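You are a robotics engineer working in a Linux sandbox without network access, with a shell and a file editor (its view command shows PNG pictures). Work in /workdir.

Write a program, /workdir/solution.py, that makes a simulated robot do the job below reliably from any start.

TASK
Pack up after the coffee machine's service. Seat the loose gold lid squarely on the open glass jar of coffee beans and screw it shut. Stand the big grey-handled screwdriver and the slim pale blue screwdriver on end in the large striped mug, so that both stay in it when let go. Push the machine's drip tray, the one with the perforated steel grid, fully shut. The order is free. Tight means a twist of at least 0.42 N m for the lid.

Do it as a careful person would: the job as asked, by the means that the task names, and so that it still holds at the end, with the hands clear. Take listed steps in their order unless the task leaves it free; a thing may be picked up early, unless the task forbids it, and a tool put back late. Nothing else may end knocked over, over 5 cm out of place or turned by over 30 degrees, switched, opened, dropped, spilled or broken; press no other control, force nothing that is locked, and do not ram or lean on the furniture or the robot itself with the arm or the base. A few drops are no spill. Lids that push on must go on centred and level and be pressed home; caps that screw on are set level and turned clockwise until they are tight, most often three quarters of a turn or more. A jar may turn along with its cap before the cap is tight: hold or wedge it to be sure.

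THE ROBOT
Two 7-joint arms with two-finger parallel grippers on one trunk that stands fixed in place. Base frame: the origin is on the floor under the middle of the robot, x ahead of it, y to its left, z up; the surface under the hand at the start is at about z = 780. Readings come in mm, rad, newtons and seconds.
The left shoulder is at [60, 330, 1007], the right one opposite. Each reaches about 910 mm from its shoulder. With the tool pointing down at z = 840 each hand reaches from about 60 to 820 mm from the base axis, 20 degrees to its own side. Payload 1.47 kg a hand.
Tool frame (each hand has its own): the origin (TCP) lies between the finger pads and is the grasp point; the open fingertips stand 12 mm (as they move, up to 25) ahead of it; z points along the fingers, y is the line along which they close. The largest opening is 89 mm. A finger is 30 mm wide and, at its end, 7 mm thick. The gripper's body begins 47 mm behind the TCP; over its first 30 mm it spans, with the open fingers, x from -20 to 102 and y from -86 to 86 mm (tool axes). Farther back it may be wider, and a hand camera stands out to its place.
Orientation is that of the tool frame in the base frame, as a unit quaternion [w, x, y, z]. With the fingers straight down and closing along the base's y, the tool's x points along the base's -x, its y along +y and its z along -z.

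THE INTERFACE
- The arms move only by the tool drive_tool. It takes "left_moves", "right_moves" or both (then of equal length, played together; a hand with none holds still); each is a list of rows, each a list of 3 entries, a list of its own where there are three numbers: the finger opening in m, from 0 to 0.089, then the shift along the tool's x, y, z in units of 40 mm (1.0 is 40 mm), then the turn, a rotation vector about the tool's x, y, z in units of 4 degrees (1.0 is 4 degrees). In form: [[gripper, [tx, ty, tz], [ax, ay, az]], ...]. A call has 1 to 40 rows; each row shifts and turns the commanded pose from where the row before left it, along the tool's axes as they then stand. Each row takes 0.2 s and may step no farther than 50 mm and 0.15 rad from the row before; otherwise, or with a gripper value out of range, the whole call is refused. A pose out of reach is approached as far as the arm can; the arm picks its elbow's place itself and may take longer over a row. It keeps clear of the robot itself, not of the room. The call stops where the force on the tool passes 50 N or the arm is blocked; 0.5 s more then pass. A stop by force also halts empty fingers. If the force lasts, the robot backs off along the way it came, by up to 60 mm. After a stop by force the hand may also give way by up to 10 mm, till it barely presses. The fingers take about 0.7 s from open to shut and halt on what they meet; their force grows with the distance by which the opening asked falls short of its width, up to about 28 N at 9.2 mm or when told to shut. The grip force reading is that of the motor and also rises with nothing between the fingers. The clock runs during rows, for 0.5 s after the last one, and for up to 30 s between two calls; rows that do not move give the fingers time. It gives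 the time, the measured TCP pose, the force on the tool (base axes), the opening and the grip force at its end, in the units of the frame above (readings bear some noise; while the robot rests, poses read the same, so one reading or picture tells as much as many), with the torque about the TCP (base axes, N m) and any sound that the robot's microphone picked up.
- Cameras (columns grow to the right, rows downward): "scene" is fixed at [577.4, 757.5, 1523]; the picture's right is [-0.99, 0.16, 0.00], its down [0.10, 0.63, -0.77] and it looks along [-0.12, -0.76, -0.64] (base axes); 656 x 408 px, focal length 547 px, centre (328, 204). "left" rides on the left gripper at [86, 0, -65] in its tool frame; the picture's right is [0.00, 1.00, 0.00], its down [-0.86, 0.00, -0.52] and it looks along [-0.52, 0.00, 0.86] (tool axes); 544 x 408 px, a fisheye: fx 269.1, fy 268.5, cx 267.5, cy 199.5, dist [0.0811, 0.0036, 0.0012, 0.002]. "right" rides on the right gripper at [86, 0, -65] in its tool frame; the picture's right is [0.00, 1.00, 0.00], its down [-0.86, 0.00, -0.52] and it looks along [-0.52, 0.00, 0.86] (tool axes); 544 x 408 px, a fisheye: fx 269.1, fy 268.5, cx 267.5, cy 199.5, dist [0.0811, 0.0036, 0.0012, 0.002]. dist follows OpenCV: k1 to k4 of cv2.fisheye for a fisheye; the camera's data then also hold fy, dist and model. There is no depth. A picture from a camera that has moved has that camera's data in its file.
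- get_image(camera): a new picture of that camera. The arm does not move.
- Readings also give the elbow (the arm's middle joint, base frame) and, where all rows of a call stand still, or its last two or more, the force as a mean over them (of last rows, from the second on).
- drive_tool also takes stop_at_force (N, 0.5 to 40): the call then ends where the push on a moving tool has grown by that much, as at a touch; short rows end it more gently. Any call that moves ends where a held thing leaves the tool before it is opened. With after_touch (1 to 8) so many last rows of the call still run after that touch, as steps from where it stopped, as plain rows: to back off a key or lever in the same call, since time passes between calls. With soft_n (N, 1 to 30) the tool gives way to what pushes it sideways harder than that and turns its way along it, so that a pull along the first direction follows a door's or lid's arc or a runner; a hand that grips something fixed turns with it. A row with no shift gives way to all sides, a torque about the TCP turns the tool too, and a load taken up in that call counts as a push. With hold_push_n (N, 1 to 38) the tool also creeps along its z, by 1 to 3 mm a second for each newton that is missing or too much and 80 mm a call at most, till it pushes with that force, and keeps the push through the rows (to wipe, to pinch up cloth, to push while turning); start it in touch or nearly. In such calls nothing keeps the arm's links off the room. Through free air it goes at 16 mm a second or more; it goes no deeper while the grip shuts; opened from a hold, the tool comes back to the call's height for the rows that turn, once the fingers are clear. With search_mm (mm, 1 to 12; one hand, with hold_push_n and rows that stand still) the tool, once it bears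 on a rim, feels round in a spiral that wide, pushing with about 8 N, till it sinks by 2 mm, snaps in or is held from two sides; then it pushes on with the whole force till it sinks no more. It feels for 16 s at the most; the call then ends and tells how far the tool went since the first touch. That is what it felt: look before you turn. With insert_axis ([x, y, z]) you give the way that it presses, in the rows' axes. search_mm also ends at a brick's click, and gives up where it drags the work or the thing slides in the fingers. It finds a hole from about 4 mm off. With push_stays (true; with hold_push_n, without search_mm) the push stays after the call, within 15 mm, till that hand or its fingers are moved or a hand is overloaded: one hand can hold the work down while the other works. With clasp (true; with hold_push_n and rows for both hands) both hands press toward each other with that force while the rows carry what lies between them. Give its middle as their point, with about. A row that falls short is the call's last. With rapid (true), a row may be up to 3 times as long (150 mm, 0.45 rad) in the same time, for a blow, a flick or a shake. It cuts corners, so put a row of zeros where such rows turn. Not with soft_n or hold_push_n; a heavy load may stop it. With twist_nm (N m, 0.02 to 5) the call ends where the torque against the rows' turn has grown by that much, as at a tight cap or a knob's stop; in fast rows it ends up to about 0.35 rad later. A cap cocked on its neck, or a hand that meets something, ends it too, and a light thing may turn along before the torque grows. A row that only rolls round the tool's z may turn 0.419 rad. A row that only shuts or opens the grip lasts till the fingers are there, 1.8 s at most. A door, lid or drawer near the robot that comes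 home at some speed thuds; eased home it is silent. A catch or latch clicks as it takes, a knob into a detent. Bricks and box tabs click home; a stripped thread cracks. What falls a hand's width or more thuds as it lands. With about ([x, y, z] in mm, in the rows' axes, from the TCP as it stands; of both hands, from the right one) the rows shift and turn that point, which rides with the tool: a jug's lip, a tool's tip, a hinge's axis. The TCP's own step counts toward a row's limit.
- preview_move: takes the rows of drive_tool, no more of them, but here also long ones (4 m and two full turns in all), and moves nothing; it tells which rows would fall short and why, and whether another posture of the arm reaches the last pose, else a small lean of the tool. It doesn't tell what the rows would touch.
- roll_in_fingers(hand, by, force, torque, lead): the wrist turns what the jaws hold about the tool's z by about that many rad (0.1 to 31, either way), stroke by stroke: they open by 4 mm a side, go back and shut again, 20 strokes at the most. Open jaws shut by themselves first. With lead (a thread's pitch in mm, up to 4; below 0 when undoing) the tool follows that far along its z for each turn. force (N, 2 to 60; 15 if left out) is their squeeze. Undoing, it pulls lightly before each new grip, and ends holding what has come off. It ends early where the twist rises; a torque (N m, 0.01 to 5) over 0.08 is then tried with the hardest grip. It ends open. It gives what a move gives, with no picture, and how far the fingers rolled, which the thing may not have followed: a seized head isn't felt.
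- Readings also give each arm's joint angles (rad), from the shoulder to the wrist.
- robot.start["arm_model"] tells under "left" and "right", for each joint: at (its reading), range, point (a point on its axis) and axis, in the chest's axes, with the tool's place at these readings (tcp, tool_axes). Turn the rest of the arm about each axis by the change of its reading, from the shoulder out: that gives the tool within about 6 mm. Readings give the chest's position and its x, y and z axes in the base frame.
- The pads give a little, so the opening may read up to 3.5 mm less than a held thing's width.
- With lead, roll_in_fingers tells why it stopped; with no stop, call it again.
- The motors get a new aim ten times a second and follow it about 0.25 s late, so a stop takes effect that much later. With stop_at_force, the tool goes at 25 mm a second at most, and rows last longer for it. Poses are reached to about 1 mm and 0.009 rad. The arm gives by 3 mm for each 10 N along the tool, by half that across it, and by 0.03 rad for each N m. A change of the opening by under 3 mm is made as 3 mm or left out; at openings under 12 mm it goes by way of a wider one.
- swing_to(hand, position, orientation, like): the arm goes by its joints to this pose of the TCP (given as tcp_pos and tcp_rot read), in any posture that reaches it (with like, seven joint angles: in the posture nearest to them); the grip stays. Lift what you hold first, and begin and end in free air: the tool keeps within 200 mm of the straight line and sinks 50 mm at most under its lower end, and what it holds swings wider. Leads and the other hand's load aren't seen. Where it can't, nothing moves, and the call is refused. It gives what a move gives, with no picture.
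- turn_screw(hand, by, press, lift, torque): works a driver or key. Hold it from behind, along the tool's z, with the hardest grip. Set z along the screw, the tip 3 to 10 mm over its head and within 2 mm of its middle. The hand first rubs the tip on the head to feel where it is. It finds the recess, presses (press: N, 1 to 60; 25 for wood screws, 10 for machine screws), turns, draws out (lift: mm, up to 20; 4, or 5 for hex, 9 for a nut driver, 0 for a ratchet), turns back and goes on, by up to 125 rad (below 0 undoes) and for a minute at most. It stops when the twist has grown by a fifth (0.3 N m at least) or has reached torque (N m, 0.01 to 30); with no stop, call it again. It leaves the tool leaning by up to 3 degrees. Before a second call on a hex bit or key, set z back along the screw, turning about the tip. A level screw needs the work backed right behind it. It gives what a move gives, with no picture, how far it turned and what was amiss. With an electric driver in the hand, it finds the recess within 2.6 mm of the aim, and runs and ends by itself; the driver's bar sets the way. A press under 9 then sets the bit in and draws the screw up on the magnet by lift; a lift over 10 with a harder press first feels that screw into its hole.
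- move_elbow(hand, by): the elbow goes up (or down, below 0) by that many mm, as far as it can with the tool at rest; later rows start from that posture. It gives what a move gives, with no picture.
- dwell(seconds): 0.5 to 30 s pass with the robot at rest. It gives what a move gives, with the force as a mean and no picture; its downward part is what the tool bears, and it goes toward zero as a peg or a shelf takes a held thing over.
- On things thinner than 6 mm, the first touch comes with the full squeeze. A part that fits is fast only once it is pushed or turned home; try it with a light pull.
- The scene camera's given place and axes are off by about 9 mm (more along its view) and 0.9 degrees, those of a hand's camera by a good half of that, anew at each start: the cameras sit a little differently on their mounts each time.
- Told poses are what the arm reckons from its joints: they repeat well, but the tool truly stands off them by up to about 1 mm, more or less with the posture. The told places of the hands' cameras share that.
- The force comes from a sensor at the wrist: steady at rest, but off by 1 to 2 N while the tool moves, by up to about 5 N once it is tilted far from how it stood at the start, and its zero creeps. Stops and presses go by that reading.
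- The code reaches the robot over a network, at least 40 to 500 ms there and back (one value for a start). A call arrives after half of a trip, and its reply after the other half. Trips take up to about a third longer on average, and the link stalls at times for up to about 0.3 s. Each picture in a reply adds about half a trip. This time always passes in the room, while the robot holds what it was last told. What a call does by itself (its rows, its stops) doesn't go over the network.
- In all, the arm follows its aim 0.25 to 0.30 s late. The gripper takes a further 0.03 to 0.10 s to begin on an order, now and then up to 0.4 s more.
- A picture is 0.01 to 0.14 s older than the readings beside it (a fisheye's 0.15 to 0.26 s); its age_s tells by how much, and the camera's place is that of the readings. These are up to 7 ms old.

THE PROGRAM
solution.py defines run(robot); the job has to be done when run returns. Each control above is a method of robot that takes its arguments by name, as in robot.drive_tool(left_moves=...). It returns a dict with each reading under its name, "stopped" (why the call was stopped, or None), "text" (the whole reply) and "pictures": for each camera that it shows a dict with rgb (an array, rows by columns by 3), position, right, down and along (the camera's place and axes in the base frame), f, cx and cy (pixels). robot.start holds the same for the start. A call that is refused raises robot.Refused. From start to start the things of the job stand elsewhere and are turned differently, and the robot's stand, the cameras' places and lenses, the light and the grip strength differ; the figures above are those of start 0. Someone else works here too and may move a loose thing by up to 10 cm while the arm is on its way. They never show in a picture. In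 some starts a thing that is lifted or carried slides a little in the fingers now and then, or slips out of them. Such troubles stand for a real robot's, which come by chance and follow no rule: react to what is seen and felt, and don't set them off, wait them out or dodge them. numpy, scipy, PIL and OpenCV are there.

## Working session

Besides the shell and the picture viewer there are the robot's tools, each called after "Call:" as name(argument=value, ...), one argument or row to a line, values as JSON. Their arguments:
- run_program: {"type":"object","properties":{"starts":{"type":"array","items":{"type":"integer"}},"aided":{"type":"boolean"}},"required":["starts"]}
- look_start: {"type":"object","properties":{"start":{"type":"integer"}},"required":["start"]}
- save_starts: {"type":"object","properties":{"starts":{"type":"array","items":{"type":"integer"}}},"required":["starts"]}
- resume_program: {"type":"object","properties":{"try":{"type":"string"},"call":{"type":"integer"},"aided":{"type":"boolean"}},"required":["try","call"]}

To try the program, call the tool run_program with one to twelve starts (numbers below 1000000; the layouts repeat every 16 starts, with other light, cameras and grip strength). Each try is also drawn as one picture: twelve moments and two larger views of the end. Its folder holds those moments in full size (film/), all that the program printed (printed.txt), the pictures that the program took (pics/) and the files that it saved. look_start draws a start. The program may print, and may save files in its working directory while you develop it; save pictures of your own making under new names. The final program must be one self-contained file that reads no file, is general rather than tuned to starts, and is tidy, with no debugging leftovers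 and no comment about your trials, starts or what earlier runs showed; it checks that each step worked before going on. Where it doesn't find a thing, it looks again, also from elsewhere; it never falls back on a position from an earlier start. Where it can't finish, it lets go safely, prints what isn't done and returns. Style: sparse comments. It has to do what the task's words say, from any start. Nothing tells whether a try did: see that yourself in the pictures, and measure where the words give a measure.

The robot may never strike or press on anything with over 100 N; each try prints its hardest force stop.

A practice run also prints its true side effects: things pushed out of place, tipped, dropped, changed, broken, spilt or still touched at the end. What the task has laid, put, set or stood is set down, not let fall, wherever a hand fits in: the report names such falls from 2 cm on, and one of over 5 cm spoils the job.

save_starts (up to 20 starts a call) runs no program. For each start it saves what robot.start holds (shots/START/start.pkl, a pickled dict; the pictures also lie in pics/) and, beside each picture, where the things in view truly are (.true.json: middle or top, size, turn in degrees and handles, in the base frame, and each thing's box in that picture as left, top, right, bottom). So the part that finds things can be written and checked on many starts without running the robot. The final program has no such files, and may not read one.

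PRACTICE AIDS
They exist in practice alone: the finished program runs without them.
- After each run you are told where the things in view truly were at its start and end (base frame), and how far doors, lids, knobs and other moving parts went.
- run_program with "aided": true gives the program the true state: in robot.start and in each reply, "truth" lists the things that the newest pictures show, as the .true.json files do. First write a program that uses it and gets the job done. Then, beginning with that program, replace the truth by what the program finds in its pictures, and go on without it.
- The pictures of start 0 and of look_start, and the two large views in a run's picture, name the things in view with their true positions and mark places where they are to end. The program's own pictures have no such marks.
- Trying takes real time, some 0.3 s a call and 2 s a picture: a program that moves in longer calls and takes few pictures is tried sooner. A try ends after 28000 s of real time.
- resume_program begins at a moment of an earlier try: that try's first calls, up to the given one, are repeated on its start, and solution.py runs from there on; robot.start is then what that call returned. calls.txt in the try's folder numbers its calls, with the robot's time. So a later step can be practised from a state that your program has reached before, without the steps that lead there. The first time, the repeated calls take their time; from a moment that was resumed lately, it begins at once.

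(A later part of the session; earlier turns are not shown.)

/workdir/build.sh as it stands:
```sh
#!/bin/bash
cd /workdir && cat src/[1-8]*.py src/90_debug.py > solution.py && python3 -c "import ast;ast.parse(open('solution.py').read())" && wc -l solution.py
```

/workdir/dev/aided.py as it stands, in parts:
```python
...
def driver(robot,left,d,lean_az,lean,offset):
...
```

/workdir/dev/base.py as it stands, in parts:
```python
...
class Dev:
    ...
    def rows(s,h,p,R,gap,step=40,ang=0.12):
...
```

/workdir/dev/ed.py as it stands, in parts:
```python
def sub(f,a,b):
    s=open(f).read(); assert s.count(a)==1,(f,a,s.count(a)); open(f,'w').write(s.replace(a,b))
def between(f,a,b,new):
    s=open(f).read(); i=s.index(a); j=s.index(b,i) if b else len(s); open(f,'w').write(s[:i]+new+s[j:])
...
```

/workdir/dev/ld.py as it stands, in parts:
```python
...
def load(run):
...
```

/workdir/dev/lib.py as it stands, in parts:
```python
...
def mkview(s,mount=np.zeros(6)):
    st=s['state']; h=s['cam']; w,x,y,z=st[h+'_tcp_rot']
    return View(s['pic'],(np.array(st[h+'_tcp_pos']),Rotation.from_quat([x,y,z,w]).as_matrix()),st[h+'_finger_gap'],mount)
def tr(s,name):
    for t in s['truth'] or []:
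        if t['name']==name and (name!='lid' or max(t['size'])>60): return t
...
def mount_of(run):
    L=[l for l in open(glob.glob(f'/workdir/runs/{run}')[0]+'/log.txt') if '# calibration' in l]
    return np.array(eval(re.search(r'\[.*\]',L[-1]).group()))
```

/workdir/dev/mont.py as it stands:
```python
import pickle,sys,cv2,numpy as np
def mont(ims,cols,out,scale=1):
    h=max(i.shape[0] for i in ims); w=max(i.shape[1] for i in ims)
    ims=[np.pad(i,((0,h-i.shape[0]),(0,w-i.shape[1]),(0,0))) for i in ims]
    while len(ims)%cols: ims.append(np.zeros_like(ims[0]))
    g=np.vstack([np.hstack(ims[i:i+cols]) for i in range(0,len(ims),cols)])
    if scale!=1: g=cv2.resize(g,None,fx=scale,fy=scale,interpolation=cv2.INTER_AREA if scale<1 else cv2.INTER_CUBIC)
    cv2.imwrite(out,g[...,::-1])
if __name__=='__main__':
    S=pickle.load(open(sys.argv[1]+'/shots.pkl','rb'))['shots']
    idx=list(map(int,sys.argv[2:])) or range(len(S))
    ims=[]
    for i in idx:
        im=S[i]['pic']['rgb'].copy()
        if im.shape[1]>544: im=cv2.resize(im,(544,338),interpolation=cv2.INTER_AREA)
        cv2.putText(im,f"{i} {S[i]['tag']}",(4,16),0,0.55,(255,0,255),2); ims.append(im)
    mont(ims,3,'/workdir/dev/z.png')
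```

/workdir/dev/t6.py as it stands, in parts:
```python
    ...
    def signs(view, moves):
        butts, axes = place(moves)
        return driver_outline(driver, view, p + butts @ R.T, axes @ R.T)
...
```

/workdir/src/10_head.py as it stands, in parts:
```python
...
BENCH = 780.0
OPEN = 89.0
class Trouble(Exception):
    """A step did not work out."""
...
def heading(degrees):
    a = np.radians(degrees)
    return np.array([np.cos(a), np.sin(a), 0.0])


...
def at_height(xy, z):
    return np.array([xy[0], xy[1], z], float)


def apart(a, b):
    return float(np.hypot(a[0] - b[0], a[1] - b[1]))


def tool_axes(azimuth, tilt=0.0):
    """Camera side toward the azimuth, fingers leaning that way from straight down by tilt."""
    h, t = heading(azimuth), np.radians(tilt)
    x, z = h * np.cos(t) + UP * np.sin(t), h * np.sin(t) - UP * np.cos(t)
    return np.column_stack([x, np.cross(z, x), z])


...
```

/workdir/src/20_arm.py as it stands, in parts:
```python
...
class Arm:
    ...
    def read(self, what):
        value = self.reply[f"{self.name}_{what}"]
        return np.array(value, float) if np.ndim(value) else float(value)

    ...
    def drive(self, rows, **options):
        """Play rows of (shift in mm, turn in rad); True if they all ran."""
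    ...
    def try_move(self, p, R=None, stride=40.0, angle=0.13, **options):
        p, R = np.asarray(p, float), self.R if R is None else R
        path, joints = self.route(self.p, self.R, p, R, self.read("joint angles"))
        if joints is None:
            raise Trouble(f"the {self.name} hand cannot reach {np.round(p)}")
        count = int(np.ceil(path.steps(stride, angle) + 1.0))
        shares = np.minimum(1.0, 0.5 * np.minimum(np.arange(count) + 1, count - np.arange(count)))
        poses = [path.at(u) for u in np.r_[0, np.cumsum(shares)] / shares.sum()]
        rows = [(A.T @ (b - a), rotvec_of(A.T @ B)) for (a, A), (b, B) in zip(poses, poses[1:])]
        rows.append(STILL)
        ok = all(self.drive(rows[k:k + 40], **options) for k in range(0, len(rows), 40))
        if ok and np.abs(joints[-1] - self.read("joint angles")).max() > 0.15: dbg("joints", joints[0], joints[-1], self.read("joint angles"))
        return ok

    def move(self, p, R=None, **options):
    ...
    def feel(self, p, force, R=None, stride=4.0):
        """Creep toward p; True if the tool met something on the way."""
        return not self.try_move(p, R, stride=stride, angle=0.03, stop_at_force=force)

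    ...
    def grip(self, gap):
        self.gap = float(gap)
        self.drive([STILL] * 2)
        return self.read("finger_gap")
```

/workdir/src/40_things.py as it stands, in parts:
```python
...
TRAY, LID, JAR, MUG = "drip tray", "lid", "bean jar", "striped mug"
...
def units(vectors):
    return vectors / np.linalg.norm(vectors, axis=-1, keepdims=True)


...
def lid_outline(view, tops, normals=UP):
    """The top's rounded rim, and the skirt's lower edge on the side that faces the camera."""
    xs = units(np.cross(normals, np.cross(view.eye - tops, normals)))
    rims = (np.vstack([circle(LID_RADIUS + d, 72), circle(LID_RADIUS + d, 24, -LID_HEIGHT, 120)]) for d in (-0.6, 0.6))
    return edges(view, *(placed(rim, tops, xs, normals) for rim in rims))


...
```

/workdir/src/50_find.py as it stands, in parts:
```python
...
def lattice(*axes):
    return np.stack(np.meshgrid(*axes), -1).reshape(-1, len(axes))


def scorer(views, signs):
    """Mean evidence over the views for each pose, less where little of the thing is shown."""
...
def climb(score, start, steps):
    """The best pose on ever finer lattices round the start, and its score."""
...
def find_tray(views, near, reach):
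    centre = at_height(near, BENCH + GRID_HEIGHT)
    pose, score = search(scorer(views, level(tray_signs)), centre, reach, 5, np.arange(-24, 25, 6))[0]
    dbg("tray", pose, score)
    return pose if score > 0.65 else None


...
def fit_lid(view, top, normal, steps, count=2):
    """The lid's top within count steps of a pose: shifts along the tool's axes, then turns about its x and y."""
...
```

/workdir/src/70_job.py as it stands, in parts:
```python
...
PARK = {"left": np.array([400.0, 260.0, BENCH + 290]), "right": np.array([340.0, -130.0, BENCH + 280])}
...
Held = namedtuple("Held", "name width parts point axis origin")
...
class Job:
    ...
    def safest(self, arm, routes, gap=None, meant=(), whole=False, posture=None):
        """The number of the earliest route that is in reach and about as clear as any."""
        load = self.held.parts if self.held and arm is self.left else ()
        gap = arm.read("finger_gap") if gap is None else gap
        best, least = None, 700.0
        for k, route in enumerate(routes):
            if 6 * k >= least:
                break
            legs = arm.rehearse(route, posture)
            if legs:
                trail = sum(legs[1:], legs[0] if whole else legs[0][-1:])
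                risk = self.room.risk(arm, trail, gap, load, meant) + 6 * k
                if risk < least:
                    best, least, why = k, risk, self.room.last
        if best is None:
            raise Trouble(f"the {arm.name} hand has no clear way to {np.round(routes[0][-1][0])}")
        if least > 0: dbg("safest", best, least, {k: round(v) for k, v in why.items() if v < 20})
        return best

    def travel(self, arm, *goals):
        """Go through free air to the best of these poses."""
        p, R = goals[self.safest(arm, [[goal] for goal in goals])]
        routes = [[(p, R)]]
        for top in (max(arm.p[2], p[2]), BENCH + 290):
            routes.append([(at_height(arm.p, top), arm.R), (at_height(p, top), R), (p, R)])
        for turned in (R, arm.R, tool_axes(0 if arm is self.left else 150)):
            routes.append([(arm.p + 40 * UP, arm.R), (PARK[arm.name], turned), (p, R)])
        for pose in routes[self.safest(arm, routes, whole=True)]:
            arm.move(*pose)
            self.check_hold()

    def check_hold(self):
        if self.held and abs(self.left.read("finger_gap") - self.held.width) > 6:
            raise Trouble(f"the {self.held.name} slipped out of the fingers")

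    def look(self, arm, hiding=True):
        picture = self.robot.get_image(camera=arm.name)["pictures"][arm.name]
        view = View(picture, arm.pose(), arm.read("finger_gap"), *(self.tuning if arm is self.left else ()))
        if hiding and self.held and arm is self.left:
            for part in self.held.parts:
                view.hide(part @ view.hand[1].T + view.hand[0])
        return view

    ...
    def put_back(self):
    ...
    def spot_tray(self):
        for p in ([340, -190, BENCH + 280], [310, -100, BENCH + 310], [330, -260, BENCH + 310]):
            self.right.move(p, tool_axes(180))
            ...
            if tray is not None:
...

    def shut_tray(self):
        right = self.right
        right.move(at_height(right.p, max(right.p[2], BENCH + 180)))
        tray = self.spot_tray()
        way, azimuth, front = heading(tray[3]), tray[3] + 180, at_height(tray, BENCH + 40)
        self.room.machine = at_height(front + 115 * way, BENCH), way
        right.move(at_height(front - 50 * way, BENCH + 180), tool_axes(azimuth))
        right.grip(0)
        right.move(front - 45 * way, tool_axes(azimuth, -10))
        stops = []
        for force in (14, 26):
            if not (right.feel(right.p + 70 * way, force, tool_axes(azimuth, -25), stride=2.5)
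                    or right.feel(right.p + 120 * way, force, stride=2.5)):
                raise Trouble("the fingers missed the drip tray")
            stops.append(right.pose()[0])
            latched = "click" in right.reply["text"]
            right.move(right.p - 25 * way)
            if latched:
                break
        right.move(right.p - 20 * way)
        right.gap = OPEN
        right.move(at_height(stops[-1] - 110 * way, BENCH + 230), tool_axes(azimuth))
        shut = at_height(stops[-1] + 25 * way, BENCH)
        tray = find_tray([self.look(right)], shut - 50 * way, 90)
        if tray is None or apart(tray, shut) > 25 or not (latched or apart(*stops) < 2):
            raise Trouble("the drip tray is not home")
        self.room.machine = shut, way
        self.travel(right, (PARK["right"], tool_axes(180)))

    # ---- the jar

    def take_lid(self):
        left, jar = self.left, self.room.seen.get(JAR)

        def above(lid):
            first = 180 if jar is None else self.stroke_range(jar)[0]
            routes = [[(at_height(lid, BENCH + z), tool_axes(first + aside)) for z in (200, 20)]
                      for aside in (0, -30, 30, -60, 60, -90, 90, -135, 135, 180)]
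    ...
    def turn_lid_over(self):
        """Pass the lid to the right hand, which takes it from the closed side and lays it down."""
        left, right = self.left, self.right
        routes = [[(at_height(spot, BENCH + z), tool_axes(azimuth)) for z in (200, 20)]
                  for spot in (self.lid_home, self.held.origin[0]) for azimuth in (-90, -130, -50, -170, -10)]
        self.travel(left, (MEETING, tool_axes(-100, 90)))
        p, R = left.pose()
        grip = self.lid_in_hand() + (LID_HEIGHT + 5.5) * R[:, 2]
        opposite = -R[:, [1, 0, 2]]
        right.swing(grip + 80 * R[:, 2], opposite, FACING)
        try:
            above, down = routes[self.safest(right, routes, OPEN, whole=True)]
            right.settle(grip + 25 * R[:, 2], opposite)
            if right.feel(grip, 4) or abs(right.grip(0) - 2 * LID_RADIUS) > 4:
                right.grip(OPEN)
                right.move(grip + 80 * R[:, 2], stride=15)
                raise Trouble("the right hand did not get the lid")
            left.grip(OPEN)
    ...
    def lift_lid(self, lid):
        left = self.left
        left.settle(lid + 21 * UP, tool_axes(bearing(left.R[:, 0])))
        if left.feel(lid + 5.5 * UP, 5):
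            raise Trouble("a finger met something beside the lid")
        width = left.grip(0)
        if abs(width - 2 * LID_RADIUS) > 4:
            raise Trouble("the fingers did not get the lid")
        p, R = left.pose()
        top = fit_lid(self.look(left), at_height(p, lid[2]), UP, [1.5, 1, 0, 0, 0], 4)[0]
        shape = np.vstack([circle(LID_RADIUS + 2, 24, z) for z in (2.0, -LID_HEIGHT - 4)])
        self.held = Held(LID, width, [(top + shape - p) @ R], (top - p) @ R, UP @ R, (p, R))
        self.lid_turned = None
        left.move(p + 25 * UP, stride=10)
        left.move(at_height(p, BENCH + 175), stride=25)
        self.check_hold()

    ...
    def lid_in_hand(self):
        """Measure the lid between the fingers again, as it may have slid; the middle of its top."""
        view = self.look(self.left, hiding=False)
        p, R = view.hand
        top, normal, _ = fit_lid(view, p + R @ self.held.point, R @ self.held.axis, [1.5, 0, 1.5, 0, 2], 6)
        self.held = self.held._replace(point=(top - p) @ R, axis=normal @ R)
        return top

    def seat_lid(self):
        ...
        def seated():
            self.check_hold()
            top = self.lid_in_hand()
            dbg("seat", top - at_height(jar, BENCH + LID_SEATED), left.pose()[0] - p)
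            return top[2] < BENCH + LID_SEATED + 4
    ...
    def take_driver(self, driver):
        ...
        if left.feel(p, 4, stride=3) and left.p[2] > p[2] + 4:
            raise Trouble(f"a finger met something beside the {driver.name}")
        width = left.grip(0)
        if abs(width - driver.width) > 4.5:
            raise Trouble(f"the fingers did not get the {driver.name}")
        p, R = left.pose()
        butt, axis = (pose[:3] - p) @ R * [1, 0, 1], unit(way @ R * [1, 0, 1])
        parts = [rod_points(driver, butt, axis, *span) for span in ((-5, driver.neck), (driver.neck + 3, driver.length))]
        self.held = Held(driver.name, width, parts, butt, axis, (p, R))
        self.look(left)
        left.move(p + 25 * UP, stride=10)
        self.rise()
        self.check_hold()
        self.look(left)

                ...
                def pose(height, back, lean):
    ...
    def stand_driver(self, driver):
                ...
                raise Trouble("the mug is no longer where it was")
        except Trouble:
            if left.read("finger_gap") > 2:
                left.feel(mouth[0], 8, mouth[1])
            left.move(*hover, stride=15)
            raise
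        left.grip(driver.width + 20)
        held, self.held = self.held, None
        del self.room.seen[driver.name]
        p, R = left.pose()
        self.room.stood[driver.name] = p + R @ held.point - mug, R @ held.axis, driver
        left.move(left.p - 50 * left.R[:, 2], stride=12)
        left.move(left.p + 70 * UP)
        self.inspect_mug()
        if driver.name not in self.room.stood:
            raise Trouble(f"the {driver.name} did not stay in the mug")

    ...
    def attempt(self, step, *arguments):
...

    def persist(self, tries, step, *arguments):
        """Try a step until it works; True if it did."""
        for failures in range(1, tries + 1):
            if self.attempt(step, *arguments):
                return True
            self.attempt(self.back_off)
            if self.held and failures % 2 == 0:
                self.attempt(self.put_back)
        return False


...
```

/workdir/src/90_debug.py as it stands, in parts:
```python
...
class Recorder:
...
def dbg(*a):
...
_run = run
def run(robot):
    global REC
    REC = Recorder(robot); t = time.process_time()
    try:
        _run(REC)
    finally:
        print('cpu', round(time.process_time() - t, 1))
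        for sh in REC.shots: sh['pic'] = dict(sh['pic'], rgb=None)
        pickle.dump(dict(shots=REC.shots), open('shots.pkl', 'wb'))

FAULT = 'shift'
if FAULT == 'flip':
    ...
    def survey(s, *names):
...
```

```bash
cd /workdir && cat src/50_find.py src/60_room.py; cat dev/ed.py dev/sm.py
```

```text
# ---------------------------------------------------------------- finding them

def lattice(*axes):
    return np.stack(np.meshgrid(*axes), -1).reshape(-1, len(axes))


def scorer(views, signs):
    """Mean evidence over the views for each pose, less where little of the thing is shown."""
    def score(poses):
        found = [signs(view, poses) for view in views]
        values, shown = joined(*found)
        floor = 0.6 * found[0][1].shape[1] * np.sqrt(len(views))
        return (values * shown).sum(1) / np.maximum(shown.sum(1), floor)
    return lambda poses: np.concatenate([score(poses[k:k + 8000]) for k in range(0, len(poses), 8000)])


def climb(score, start, steps):
    """The best pose on ever finer lattices round the start, and its score."""
    moves = lattice(*(np.arange(-2, 3) * step if step else [0.0] for step in steps))
    for scale in (1.0, 0.6, 0.3, 0.12):
        poses = start + scale * moves
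        scores = score(poses)
        start = poses[np.argmax(scores)]
    return start, float(scores.max())


def search(score, centre, reach, step, headings=None, count=4):
    """The best distinct poses (x, y, z, and a heading if any) round the centre, with their scores."""
    span = np.arange(-(reach // step), reach // step + 1) * step
    axes, steps = [centre[0] + span, centre[1] + span, [centre[2]]], [step / 2, step / 2, 0]
    if headings is not None:
        axes.append(headings)
        steps.append((headings[1] - headings[0]) / 2)
    poses = lattice(*axes)
    scores, found = score(poses), []
    for _ in range(count):
        best = poses[np.argmax(scores)]
        found.append(climb(score, best, steps))
        scores[np.abs(poses - best).max(axis=1) < 2.5 * step] = -1.0
    return sorted(found, key=lambda fit: -fit[1])


def level(signs):
    """Evidence for a long thing that lies level, from poses (x, y, z, heading)."""
    def lying(view, poses):
        angles = np.radians(poses[:, 3])
        return signs(view, poses[:, :3], np.column_stack([np.cos(angles), np.sin(angles), 0 * angles]))
    return lying


def find_round(signs, outline, height, step, least, views, near, reach):
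    centre, score = search(scorer(views, signs), at_height(near, BENCH + height), reach, step)[0]
    fine, edge = climb(scorer(views, outline), centre, [1.5, 1.5, 0])
    dbg("round", signs.__name__, centre, score, fine, edge)
    return fine if score > least else None


def find_tray(views, near, reach):
    centre = at_height(near, BENCH + GRID_HEIGHT)
    pose, score = search(scorer(views, level(tray_signs)), centre, reach, 5, np.arange(-24, 25, 6))[0]
    dbg("tray", pose, score)
    return pose if score > 0.65 else None


def driver_likeness(driver, view, butt, axis):
    """From 0 to 1: the handle's flanks, its ends and the shaft must all stand out from the wood."""
    spots, normals = contour(driver, 5.0, 2)
    handle = spots[:, 0] < driver.neck + 1
    end = handle & (np.abs(normals[:, 0]) > 0.6)
    depth = np.select([end, handle], [4.0, 2.5], np.abs(spots[:, 1]))[:, None]
    reach = np.select([end, handle], [5.0, 3.5], 2.5)[:, None]
    inside, outside, core = (along_driver(view, butt[None], axis[None], s)
                             for s in (spots - depth * normals, spots + reach * normals, spots[handle] * [1, 0.5]))
    bright, yellow, warm = np.median(view.sample(core)[0][0], axis=0)
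    if not (bright > 4.6 and warm < -0.04 if driver is BLUE else bright > 4.1 and warm < 0.12 and yellow > 0.018):
        return 0.0
    cooler, shown = (part[0] for part in excess(view, lambda tones: -tones[..., WARM] / 0.3, inside, outside))
    cooler = np.maximum(np.where(handle, np.tile(both_sides(cooler), 2), cooler), 0)
    means = [cooler[part & shown].sum() / max((part & shown).sum(), 0.6 * part.sum())
             for part in (handle & ~end, end, ~handle)]
    return float(np.prod(np.power(means, [0.45, 0.3, 0.25])))


def find_driver(driver, views, near, reach):
    """The butt and the heading of a screwdriver that lies on the bench."""
    centre, found = at_height(near, BENCH + driver.width / 2), []
    for view in views:
        rough, fine = (scorer([view], level(partial(signs, driver))) for signs in (driver_signs, driver_outline))
        for pose, _ in search(rough, centre, reach, 8, np.arange(0, 360, 8), 16):
            pose = climb(fine, pose, [3, 3, 0, 2])[0]
            found.append((driver_likeness(driver, view, pose[:3], heading(pose[3])), pose))
        likeness, pose = max(found, key=lambda fit: fit[0])
        dbg(driver.name, pose, likeness, sorted([round(f[0], 2) for f in found if apart(f[1], pose) > 15])[-2:])
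        if likeness > (0.6 if driver is BLUE else 0.55):
            return pose
    return None


find_seated_lid = partial(find_round, lid_signs, lid_outline, LID_SEATED, 6, 0.55)
FINDERS = {
    TRAY: find_tray,
    LID: partial(find_round, lid_signs, lid_outline, LID_HEIGHT, 6, 0.62),
    JAR: partial(find_round, jar_signs, jar_outline, RING_HEIGHT, 3, 0.42),
    MUG: partial(find_round, mug_signs, mug_outline, MUG_HEIGHT, 6, 0.58),
    BLUE.name: partial(find_driver, BLUE),
    GREY.name: partial(find_driver, GREY),
}


def mug_in_place(view, mug):
    """Whether a close look at the mug's side finds it where it is expected."""
    stripes = scorer([view], mug_stripes)
    found, score = search(lambda rims: stripes(rims) - 0.004 * np.linalg.norm(rims - mug, axis=1), mug, 60, 6)[0]
    dbg("stripes", found - mug, score)
    return score > 0.5 and apart(found, mug) < 20


def fit_lid(view, top, normal, steps, count=2):
    """The lid's top within count steps of a pose: shifts along the tool's axes, then turns about its x and y."""
    R = view.hand[1]

    def place(moves):
        return top + moves[:, :3] @ R.T, units(normal + np.cross(np.radians(moves[:, 3:]) @ R[:, :2].T, normal))
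    outline = scorer([view], lambda view, moves: lid_outline(view, *place(moves)))

    def likely(moves):
        return outline(moves) - 0.02 * np.linalg.norm(moves, axis=1)
    moves = lattice(*(np.arange(-count, count + 1) * step if step else [0.0] for step in steps))
    move, score = climb(likely, moves[np.argmax(likely(moves))], steps)
    top, normal = (part[0] for part in place(move[None]))
    dbg("lid fit", move, score, top, normal)
    return top, normal, score


def find_standing(driver, views, mug):
    """The tip and the axis of a screwdriver that leans in the mug, and how well the pictures bear it out."""
    floor = at_height(mug, BENCH + MUG_FLOOR)

    def place(poses):
        tips = floor + np.pad(poses[:, :2], ((0, 0), (0, 1)))
        axes = units(tips - mug - np.pad(poses[:, 2:], ((0, 0), (0, 1))))
        return tips - driver.length * axes, axes

    tips = np.vstack([circle(radius, count) for radius, count in ((0, 1), (10, 8), (20, 16), (30, 24))])
    tops = np.vstack([circle(radius, 60) for radius in (22, 27, 32)])
    poses = np.array([(*tip[:2], *top[:2]) for tip in tips for top in tops])
    score = scorer(views, lambda view, poses: handle_signs(driver, view, *place(poses)))
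    pose, value = max((climb(score, pose, [3, 3, 1.5, 1.5]) for pose in poses[np.argsort(-score(poses))[:8]]),
                      key=lambda fit: fit[1])
    butt, axis = (part[0] for part in place(pose[None]))
    dbg("standing", driver.name, pose, value, butt + axis * driver.length / 2)
    return butt, axis, value


# ---------------------------------------------------------------- keeping clear

# Boxes round the machine's body, spout and tray, from the foot of the shut tray's front.
MACHINE = np.array([[(45, -126, -50), (450, 126, 330)], [(20, -45, 105), (60, 45, 290)], [(0, -110, -50), (60, 110, 36)]])
WALL = -380.0
MARGIN = 20.0


def outside(beyond):
    """The least signed distance to a solid, from how far each point lies beyond its faces."""
    return float((np.linalg.norm(np.maximum(beyond, 0), axis=1) + np.minimum(beyond.max(axis=1), 0)).min())


def rod_points(driver, butt, axis, start, end):
    """Points all round a stretch of a screwdriver."""
    places = np.linspace(start, end, 6)
    radius = np.interp(places, *driver.profile.T).max() + 1
    side = unit(np.cross(axis, [0.1, 1.0, 0.2]))
    ring = circle(radius, 6) @ [side, np.cross(axis, side), axis]
    return (butt + places[:, None, None] * axis + ring).reshape(-1, 3)


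class Room:
    """Where the things were last seen; stood has each screwdriver's butt, from the mug, and its axis."""

    def __init__(self):
        self.seen = {}
        self.stood = {}
        self.machine = None

    def by_machine(self, points):
        front, way = self.machine
        return (points - front) @ np.column_stack([way, np.cross(UP, way), UP])

    def gaps(self, points):
        """How near the points come to each thing that stands in the way."""
        def upright(name, radius, height):
            off = np.hypot(*(points - self.seen[name][:3])[:, :2].T)
            return outside(np.column_stack([off - radius, points[:, 2] - BENCH - height]))
        gaps = {}
        if self.machine:
            local = self.by_machine(points)
            gaps["machine"] = min(outside(np.maximum(low - local, local - high)) for low, high in MACHINE)
        if JAR in self.seen:
            gaps[JAR] = upright(JAR, JAR_RADIUS, LID_SEATED)
        if MUG in self.seen:
            gaps[MUG] = upright(MUG, MUG_RADIUS, MUG_HEIGHT)
            # the handle may point any way, so its reach counts for less
            gaps["handle"] = 17 + 0.15 * upright(MUG, 75.0, 80.0)
            for name, (butt, axis, driver) in self.stood.items():
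                off = points - self.seen[MUG] - butt
                along = np.clip(off @ axis, 0, driver.length)
                gaps[name] = np.linalg.norm(off - along[:, None] * axis, axis=1).min() - driver.width / 2
        return gaps

    def risk(self, arm, trail, gap, load=(), meant=()):
        """How closely the arm and its load shave past things other than those meant; 0 is clear."""
        hand = np.vstack([box_points(box, 16.0) for box in hand_boxes(gap)])
        least = {"wrist": 100 * (arm.chain.high[6] - abs(trail[-1][6]))}
        for q in trail:
            p, R, joints, _ = arm.chain.forward(q)
            found = list(self.gaps(hand @ R.T + p).items())
            found += [(name, d - 50) for name, d in self.gaps(np.linspace(joints[3], joints[5], 8)).items()
                      if name != "handle"]
            for part in load:
                found += [(name, d) for name, d in self.gaps(part @ R.T + p).items() if name not in meant]
            found.append(("bench", joints[3:, 2].min() - BENCH - 55))
            if self.machine:
                found.append(("wall", self.by_machine(joints[3])[1] - WALL - 125))
            for name, d in found:
                least[name] = min(d, least.get(name, d))
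        self.last = least
        return sum(max(0.0, MARGIN - d) ** 2 for name, d in least.items() if load or name not in meant)


def sub(f,a,b):
    s=open(f).read(); assert s.count(a)==1,(f,a,s.count(a)); open(f,'w').write(s.replace(a,b))
def between(f,a,b,new):
    s=open(f).read(); i=s.index(a); j=s.index(b,i) if b else len(s); open(f,'w').write(s[:i]+new+s[j:])
H,A,V,T,F,R,J,D=['/workdir/src/'+n+'.py' for n in ('10_head','20_arm','30_view','40_things','50_find','60_room','70_job','90_debug')]
import sys,glob,re,numpy as np
for d in sorted(glob.glob(f'/workdir/runs/{sys.argv[1]}*')):
    L=open(d+'/log.txt').read().split('\n'); g=lambda k:[l.split(k)[1].strip() for l in L if k in l]
    print('==',d.split('/')[-1], 'surveys',sum('pic' in l and 'survey' in l for l in L)//5, 'cal',[x.split(']')[1] for x in g('# calibration')])
    def last(x): return x.split(']')[-1].split()[0]
    r={}
    for x in g('# round'): r.setdefault(x.split('_')[0],[]).append(x.split(']')[1].split()[0])
    r['tray']=[last(x) for x in g('# tray')]
    for n in ('blue','grey'): r[n]=[x.split(']')[1].split()[0] for x in g(f'# {n} screwdriver')]
    print('  ',' '.join(k+':'+','.join(s.lstrip('0') for s in v) for k,v in r.items()))
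    print('   seat',[x.split(']')[0].split()[-1] for x in g('# seat')],'turn',g('# turned')[-1:],'floor',g('# floor'),'stand',[x.split(']')[1].split()[0] for x in g('# standing')])
    H={}
    for x in g('@ held'): H.setdefault(x.split()[0],[]).append(eval(re.search(r'\[.*?\]',x).group()))
    for k,v in H.items():
        v=np.array(v)
        if np.ptp(v,axis=0).max()>3: print('   slide',k,v.tolist())
    for x in g('@ moved'):
        a,b=[np.array(eval(y)) for y in re.findall(r'\[.*?\]',x)]
        if np.linalg.norm(a-b)>8 and abs(a[2]-b[2])<8 and b[2]<845 and not ('blue' in x and b[2]>830): print('   moved',x)
    for l in L:
        if re.search('TROUBLE|thud|leant|crack|left the tool|slid|# joints',l): print('   !',l[:40],'..',l[-110:] if len(l)>150 else l[40:])
    W=[l.split()[0]+':'+l.split(' gap ')[1].split()[1] for l in L if ' gap ' in l and ' l [' in l and 2<float(l.split(' gap ')[1].split()[1])<19 and 'back_off' not in l]
    if W: print('   weak grip',W)
```

```bash
cd /workdir && cat dev/lib.py dev/ld.py; ls runs | tail -20; grep -n "lid fit\|held lid\|pic \|TROUBLE" runs/022_start3*/log.txt | head -70
```

```text
import sys,glob,time; sys.path.insert(0,'/workdir/dev')
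from ld import *
for f in sorted(glob.glob('/workdir/src/[1-7]*.py')): exec(compile(open(f).read(),f,'exec'))
np.set_printoptions(precision=2,suppress=True,linewidth=160)
def mkview(s,mount=np.zeros(6)):
    st=s['state']; h=s['cam']; w,x,y,z=st[h+'_tcp_rot']
    return View(s['pic'],(np.array(st[h+'_tcp_pos']),Rotation.from_quat([x,y,z,w]).as_matrix()),st[h+'_finger_gap'],mount)
def tr(s,name):
    for t in s['truth'] or []:
        if t['name']==name and (name!='lid' or max(t['size'])>60): return t
def u8(a): return np.clip(a,0,255).astype(np.uint8)
LOG=[]
def dbg(*a): LOG.append(a)
import re
def mount_of(run):
    L=[l for l in open(glob.glob(f'/workdir/runs/{run}')[0]+'/log.txt') if '# calibration' in l]
    return np.array(eval(re.search(r'\[.*\]',L[-1]).group()))
import pickle,glob,cv2,numpy as np,sys
sys.path.insert(0,'/workdir/dev')
from mont import mont
def load(run):
    d=glob.glob(f'/workdir/runs/{run}')[0]
    S=pickle.load(open(d+'/shots.pkl','rb'))['shots']
    F=[f for f in sorted(glob.glob(d+'/pics/*.png'),key=lambda f:int(f.split('/')[-1].split('_')[0])) if '/000_' not in f]
    for s,f in zip(S,F[len(F)-len(S):]):
        assert s['cam'] in f.split('/')[-1]
        s['file']=f
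        if s['pic']['rgb'] is None: s['pic']['rgb']=cv2.imread(f)[...,::-1].copy()
    return S
def label(im,t):
    im=np.ascontiguousarray(im); cv2.putText(im,str(t),(4,16),0,0.5,(255,0,255),2); return im
if __name__=='__main__':
    S=load(sys.argv[1]); idx=list(map(int,sys.argv[2:]))
    if not idx:
        for i,s in enumerate(S): print(i,s['n'],s['cam'],s['tag'])
    else:
        ims=[]
        for i in idx:
            im=S[i]['pic']['rgb'].copy()
            if im.shape[1]>544: im=cv2.resize(im,(544,338),interpolation=cv2.INTER_AREA)
            ims.append(label(im,f"{i} {S[i]['tag']}"))
        mont(ims,3,'/workdir/dev/z.png')
020_start412
020_start413
020_start414
020_start415
020_start416
020_start417
020_start418
020_start419
020_start420
021_start0
021_start15
021_start2
021_start3
021_start6
021_start7
021_start8
022_start1
022_start2
022_start3
022_start8
3:3 pic 0 right shut_tray/spot_tray
17:12 pic 1 right shut_tray
21:15 pic 2 left survey/survey
24:17 pic 3 left survey/survey
26:19 pic 4 left survey/survey
28:21 pic 5 left survey/survey
30:23 pic 6 left survey/survey
41:25 pic 7 left fetch_lid/take_lid/sight
45:27 pic 8 left fetch_lid/take_lid/sight
48:29 pic 9 left fetch_lid/take_lid/confirm
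54:34 pic 10 left fetch_lid/take_lid/lift_lid
55:   @ held lid [-0.1, -0.1, 13.0] at [330.0, 170.0, 788.0] 180.0 0
56:   # lid fit [0.0, 0.0, 0.0, 0.0, 0.0] 0.66 [330.0, 170.1, 795.0] [0.0, 0.0, 1.0]
61:38 pic 11 left close_jar/seat_lid/sight
62:   @ held lid [-1.4, -0.8, -0.8] at [422.0, 295.0, 955.0] 180.0 3
65:40 pic 12 left close_jar/seat_lid/sight
66:   @ held lid [-2.0, -0.4, -0.5] at [448.0, 387.0, 955.0] -179.0 3
68:41 pic 13 left close_jar/seat_lid/lid_in_hand
69:   @ held lid [-2.0, -0.4, -0.5] at [448.0, 387.0, 955.0] -179.0 3
70:   # lid fit [-0.78, 0.0, -0.72, 0.0, 0.6] 0.36 [447.49, 388.2, 949.22] [0.01, -0.01, 1.0]
74:   # TROUBLE the jar is not under the lid
78:48 pic 14 left close_jar/seat_lid/sight
79:   @ held lid [-1.6, 0.1, -0.5] at [449.0, 389.0, 955.0] -179.0 3
81:49 pic 15 left close_jar/seat_lid/lid_in_hand
82:   @ held lid [-1.6, 0.1, -0.5] at [449.0, 389.0, 955.0] -179.0 3
83:   # lid fit [-0.18, 0.0, 0.0, 0.0, 0.0] 0.39 [448.52, 389.36, 949.22] [0.01, -0.01, 1.0]
87:   # TROUBLE the jar is not under the lid
96:61 pic 16 left fetch_lid/take_lid/sight
100:63 pic 17 left fetch_lid/take_lid/confirm
106:68 pic 18 left fetch_lid/take_lid/lift_lid
107:   @ held lid [-0.2, -0.3, 12.6] at [334.0, 166.0, 788.0] 179.0 1
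108:   # lid fit [-0.45, 0.0, 0.0, 0.0, 0.0] 0.66 [334.39, 166.05, 795.0] [0.0, 0.0, 1.0]
112:72 pic 19 left close_jar/seat_lid/sight
113:   @ held lid [-1.5, -0.3, 10.7] at [448.0, 389.0, 945.0] -179.0 1
115:73 pic 20 left close_jar/seat_lid/lid_in_hand
116:   @ held lid [-1.5, -0.3, 10.7] at [448.0, 389.0, 945.0] -179.0 1
117:   # lid fit [-2.04, 0.0, -1.38, 0.0, 0.24] 0.64 [448.9, 388.41, 951.48] [0.0, -0.01, 1.0]
121:77 pic 21 left seat_lid/seated/lid_in_hand
122:   @ held lid [-2.0, 0.2, 10.9] at [416.0, 429.0, 906.0] -179.0 1
123:   # lid fit [0.27, 0.0, -0.27, 0.0, -0.24] 0.76 [415.93, 428.7, 912.95] [0.0, 0.0, 1.0]
126:79 pic 22 left seat_lid/seated/lid_in_hand
127:   @ held lid [-1.4, -0.5, 10.5] at [415.0, 429.0, 906.0] -179.0 1
128:   # lid fit [0.45, 0.0, -0.27, 0.0, -0.24] 0.77 [415.64, 429.05, 912.82] [-0.0, 0.0, 1.0]
131:81 pic 23 left seat_lid/seated/lid_in_hand
132:   @ held lid [-1.7, 0.4, 10.9] at [415.0, 428.0, 897.0] -179.0 1
133:   # lid fit [0.0, 0.0, -0.27, 0.0, 0.36] 0.73 [414.73, 427.75, 904.49] [0.0, -0.0, 1.0]
137:84 pic 24 left close_jar/screw_lid/lid_on_jar
139:   # lid fit [-0.22, -0.5, 0.27, -0.84, -0.36] 0.75 [413.61, 428.46, 904.23] [-0.02, -0.0, 1.0]
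145:90 pic 25 left close_jar/screw_lid/lid_on_jar
147:   # lid fit [-0.22, -0.86, 0.27, -1.2, 0.0] 0.79 [412.47, 428.77, 904.23] [-0.02, -0.01, 1.0]
183:122 pic 26 left stand_driver/take_driver/sight
186:124 pic 27 left stand_driver/take_driver/sight
190:127 pic 28 left stand_driver/take_driver/confirm
196:132 pic 29 left stand/stand_driver/take_driver
201:135 pic 30 left stand/stand_driver/take_driver
205:137 pic 31 left stand/stand_driver/sight
210:139 pic 32 left stand/stand_driver/sight
215:141 pic 33 left stand/stand_driver
222:145 pic 34 left stand/stand_driver
231:150 pic 35 left stand/stand_driver/inspect_mug
236:152 pic 36 left stand/stand_driver/inspect_mug
240:154 pic 37 left stand_driver/take_driver/sight
244:156 pic 38 left stand_driver/take_driver/sight
248:159 pic 39 left stand_driver/take_driver/confirm
253:163 pic 40 left stand/stand_driver/take_driver
257:166 pic 41 left stand/stand_driver/take_driver
260:168 pic 42 left stand/stand_driver/sight
265:170 pic 43 left stand/stand_driver
271:174 pic 44 left stand/stand_driver
280:179 pic 45 left stand/stand_driver/inspect_mug
```

```bash
cd /workdir && grep -h -A1 "seated/lid_in_hand" runs/01[5-9]*/log.txt runs/02*/log.txt | grep "held lid" | awk '{print $4,$5,$6,$NF}' | sort -k3 -n | head -8; echo; grep -h -A2 "lid_in_hand" runs/01[6-9]*/log.txt runs/02*/log.txt | grep "lid fit" | sed 's/.*fit \[[^]]*\] //' | awk '{print $1}' | sort -n | awk '{a[NR]=$1} END {print NR, a[1],a[2],a[3],a[4],a[5],a[6],a[10],a[int(NR/2)],a[NR]}'
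cat > dev/t_slide.py <<'E'
from lib import *
def fit2(view, top, normal, steps, count=2, cap=7):
    R = view.hand[1]
    def place(moves):
        return top + moves[:, :3] @ R.T, units(normal + np.cross(np.radians(moves[:, 3:]) @ R[:, :2].T, normal))
    outline = scorer([view], lambda view, moves: lid_outline(view, *place(moves)))
    def likely(moves):
        return outline(moves) - 0.02 * np.minimum(np.linalg.norm(moves, axis=1), cap)
    moves = lattice(*(np.arange(-count, count + 1) * step if step else [0.0] for step in steps))
    sc=likely(moves)
    move, score = climb(likely, moves[np.argmax(sc)], steps)
    far=np.linalg.norm(moves-move,axis=1)>9
    return move, score, sc[far].max(), moves[far][np.argmax(sc[far])]
for run in sorted(glob.glob('/workdir/runs/02[02]*')):
    r=run.split('/')[-1]; S=load(r); m=mount_of(r)
    out=[]
    for i,s in enumerate(S):
        if 'lid_in_hand' not in s['tag']: continue
        v=mkview(s,m); p,R=v.hand
        t=time.process_time()
        move,score,second,m2=fit2(v,p+R@np.array([0,0,5.5]),-R[:,2],[1.5,0,1.5,0,2],12)
        T=tr(s,'lid'); c=R.T@(np.array(T['centre'])-p)-[0,0,13] if T else None
        out.append(f"{move[[0,2,4]].round(1).tolist()} {score:.2f}/{second:.2f} T{c[[0,2]].round(0).tolist() if T else ''}")
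    print(r,' | '.join(out[:3]), round(time.process_time()-t,2))
E
cd dev && python3 t_slide.py
```

```text
[0.9, 0.2, 6.0] 0
[-1.4, -0.5, 10.5] 1
[-1.7, 0.4, 10.9] 1
[-2.0, 0.2, 10.9] 1
[-0.7, -0.7, 12.2] 0
[0.6, 1.0, 12.2] 0
[0.1, 0.6, 12.4] 1
[0.4, 0.3, 12.4] 1

62 0.36 0.39 0.61 0.63 0.64 0.64 0.67 0.73 0.88
020_start411 [-0.2, 0.4, 0.6] 0.82/0.62 T[0.0, -1.0] | [0.0, 0.0, 0.0] 0.82/0.65 T[-1.0, -0.0] 0.3
020_start412 [-0.9, -6.4, -0.1] 0.62/0.55 T[1.0, -6.0] | [9.0, -9.6, -27.5] 0.66/0.62 T[1.0, -7.0] 0.26
020_start413 [-0.2, 0.0, 0.2] 0.79/0.57 T[-0.0, 1.0] | [-0.4, 0.0, 0.2] 0.72/0.60 T[-1.0, 0.0] 0.32
020_start414 [-0.2, 0.0, 0.0] 0.60/0.47 T[1.0, -1.0] | [-0.6, -0.2, 0.0] 0.59/0.52 T[0.0, -1.0] 0.31
020_start415 [0.0, -0.3, -0.5] 0.73/0.59 T[-1.0, -1.0] | [0.0, -0.4, -0.2] 0.69/0.57 T[-1.0, -1.0] 0.35
020_start416 [-0.7, 0.0, 0.0] 0.75/0.57 T[0.0, -1.0] | [-0.2, -0.4, 0.2] 0.68/0.55 T[0.0, -1.0] 0.3
020_start417 [-0.2, -0.1, 0.0] 0.79/0.51 T[1.0, -0.0] | [0.0, -0.3, -0.2] 0.79/0.62 T[1.0, -1.0] 0.3
020_start418 [-1.2, -0.1, 0.0] 0.80/0.61 T[1.0, -1.0] | [-0.8, -0.2, 0.4] 0.73/0.57 T[1.0, -0.0] 0.29
020_start419 [-0.7, 0.5, -0.4] 0.73/0.60 T[-1.0, 0.0] | [0.3, -0.5, -0.2] 0.68/0.55 T[-0.0, 0.0] 0.32
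020_start420 [0.0, -0.2, -0.4] 0.84/0.55 T[1.0, -0.0] | [0.1, -0.3, -0.6] 0.78/0.61 T[1.0, -0.0] 0.3
022_start1  0.36
022_start2 [-0.9, -0.8, 0.6] 0.68/0.58 T[-0.0, 0.0] | [-1.6, -0.8, 0.2] 0.63/0.53 T[-1.0, -0.0] | [-1.1, -1.0, -0.0] 0.61/0.55 T[-2.0, -0.0] 0.32
022_start3 [-0.4, -17.4, -3.2] 0.61/0.45 T[-2.0, -14.0] | [-0.3, -17.7, -3.0] 0.61/0.45 T[-2.0, -13.0] | [4.8, -15.1, -9.5] 0.64/0.60 T[-1.0, -2.0] 0.25
022_start8 [-0.2, -0.1, -0.2] 0.80/0.58 T[2.0, -1.0] | [0.9, -0.2, -1.4] 0.77/0.60 T[1.0, -0.0] | [0.4, -0.6, -0.6] 0.78/0.61 T[1.0, -0.0] 0.24
```

```bash
cd /workdir && cp -r src dev/src_022 && cd dev && cat > e30.py <<'E'
from ed import *
sub(D,"FAULT = 'shift'","FAULT = ''")
sub(A,'''        ok = all(self.drive(rows[k:k + 40], **options) for k in range(0, len(rows), 40))
        if ok and np.abs(joints[-1] - self.read("joint angles")).max() > 0.15: dbg("joints", joints[0], joints[-1], self.read("joint angles"))
        return ok
''','''        return all(self.drive(rows[k:k + 40], **options) for k in range(0, len(rows), 40))
''')
sub(F,'''    fine, edge = climb(scorer(views, outline), centre, [1.5, 1.5, 0])
    dbg("round", signs.__name__, centre, score, fine, edge)
    return fine if score > least else None
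''','''    dbg("round", signs.__name__, centre, score)
    return climb(scorer(views, outline), centre, [1.5, 1.5, 0])[0] if score > least else None
''')
sub(R,"        self.last = least\n","")
sub(J,"best, least, why = k, risk, self.room.last","best, least = k, risk")
sub(J,'''        if least > 0: dbg("safest", best, least, {k: round(v) for k, v in why.items() if v < 20})
''','''        dbg("safest", best, least) if least > 0 else None
''')
sub(J,'''        self.held = Held(driver.name, width, parts, butt, axis, (p, R))
        self.look(left)
''','''        self.held = Held(driver.name, width, parts, butt, axis, (p, R))
''')
sub(J,'''        self.check_hold()
        self.look(left)

    def insertions''','''        self.check_hold()

    def insertions''')
sub(J,'''                break
        self.look(left)
        try:''','''                break
        try:''')
sub(J,"        del self.room.seen[driver.name]\n        p, R = left.pose()","        self.room.seen.pop(driver.name, None)\n        p, R = left.pose()")
# lid slide
sub(J,'''        """Measure the lid between the fingers again, as it may have slid; the middle of its top."""
''','''        """Measure the lid between the fingers again, as it may have slid; the middle of its top, and the fit."""
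''')
sub(J,"top, normal, _ = fit_lid(view, p + R @ self.held.point","top, normal, score = fit_lid(view, p + R @ self.held.point")
sub(J,'''axis=normal @ R)
        return top
''','''axis=normal @ R)
        return top, score
''')
sub(J,"grip = self.lid_in_hand() + (LID","grip = self.lid_in_hand()[0] + (LID")
sub(J,'''            top = self.lid_in_hand()
            dbg("seat"''','''            top = self.lid_in_hand()[0]
            dbg("seat"''')
sub(J,'''        self.lid_in_hand()
        axis = self.held.axis
''','''        if self.lid_in_hand()[1] < 0.47:
            self.put_back()
            raise Trouble("the lid slid too far in the fingers")
        axis = self.held.axis
''')
# tray
between(J,"    def shut_tray(self):","    # ---- the jar",'''    def push_tray(self, tray):
        right = self.right
        way, azimuth, front = heading(tray[3]), tray[3] + 180, at_height(tray, BENCH + 40)
        self.room.machine = at_height(front + 115 * way, BENCH), way
        right.move(at_height(front - 50 * way, BENCH + 180), tool_axes(azimuth))
        right.grip(0)
        right.move(front - 45 * way, tool_axes(azimuth, -10))
        stops = []
        for force in (14, 26):
            if not (right.feel(right.p + 70 * way, force, tool_axes(azimuth, -25), stride=2.5)
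                    or right.feel(right.p + 120 * way, force, stride=2.5)):
                raise Trouble("the fingers missed the drip tray")
            stops.append(right.pose()[0])
            latched = "click" in right.reply["text"]
            right.move(right.p - 25 * way)
            if latched:
                break
        right.move(right.p - 20 * way)
        right.gap = OPEN
        right.move(at_height(stops[-1] - 110 * way, BENCH + 230), tool_axes(azimuth))
        shut = at_height(stops[-1] + 25 * way, BENCH)
        tray = find_tray([self.look(right)], shut - 50 * way, 90)
        if tray is None or apart(tray, shut) > 25 or not (latched or apart(*stops) < 2):
            raise Trouble("the drip tray is not home")
        self.room.machine = shut, way

    def shut_tray(self):
        right = self.right
        try:
            self.push_tray(self.spot_tray())
        finally:
            if right.p[2] < BENCH + 180:
                right.move(at_height(right.p - [30, 0, 0], BENCH + 180))
            right.gap = OPEN
            right.move(PARK["right"], tool_axes(180))

''')
between(J,"    def persist(self","def run(robot)",'''    def start_afresh(self):
        """Lay down what is held and survey the bench again; what does not show keeps its last place."""
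        if self.held:
            self.put_back()
        known = dict(self.room.seen)
        try:
            self.survey(*(name for name in known if self.lid_turned is None or name not in (LID, JAR)))
        finally:
            self.room.seen = {**known, **self.room.seen}

    def persist(self, tries, step, *arguments):
        """Try a step until it works; True if it did."""
        for failures in range(1, tries + 1):
            if self.attempt(step, *arguments):
                return True
            self.attempt(self.back_off)
            if failures % 2 == 0:
                self.attempt(self.start_afresh)
        return False


''')
E
python3 e30.py && cd .. && ./build.sh && grep -n "dbg" src/[1-8]*.py
```

```text
1592 solution.py
src/30_view.py:135:    dbg("calibration", mount, np.median(np.abs(fit.fun[6:])), len(fit.fun) // 2)
src/50_find.py:53:    dbg("round", signs.__name__, centre, score)
src/50_find.py:60:    dbg("tray", pose, score)
src/50_find.py:92:        dbg(driver.name, pose, likeness, sorted([round(f[0], 2) for f in found if apart(f[1], pose) > 15])[-2:])
src/50_find.py:113:    dbg("stripes", found - mug, score)
src/50_find.py:130:    dbg("lid fit", move, score, top, normal)
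src/50_find.py:150:    dbg("standing", driver.name, pose, value, butt + axis * driver.length / 2)
src/70_job.py:69:        dbg("safest", best, least) if least > 0 else None
src/70_job.py:113:                dbg("cast", cast)
src/70_job.py:367:            dbg("seat", top - at_height(jar, BENCH + LID_SEATED), left.pose()[0] - p)
src/70_job.py:438:            dbg("turned", self.lid_turned, left.read("ft_torque")[2] - rest)
src/70_job.py:557:        dbg("floor", tip_height() - MUG_FLOOR)
src/70_job.py:643:            dbg("TROUBLE", str(trouble))
```

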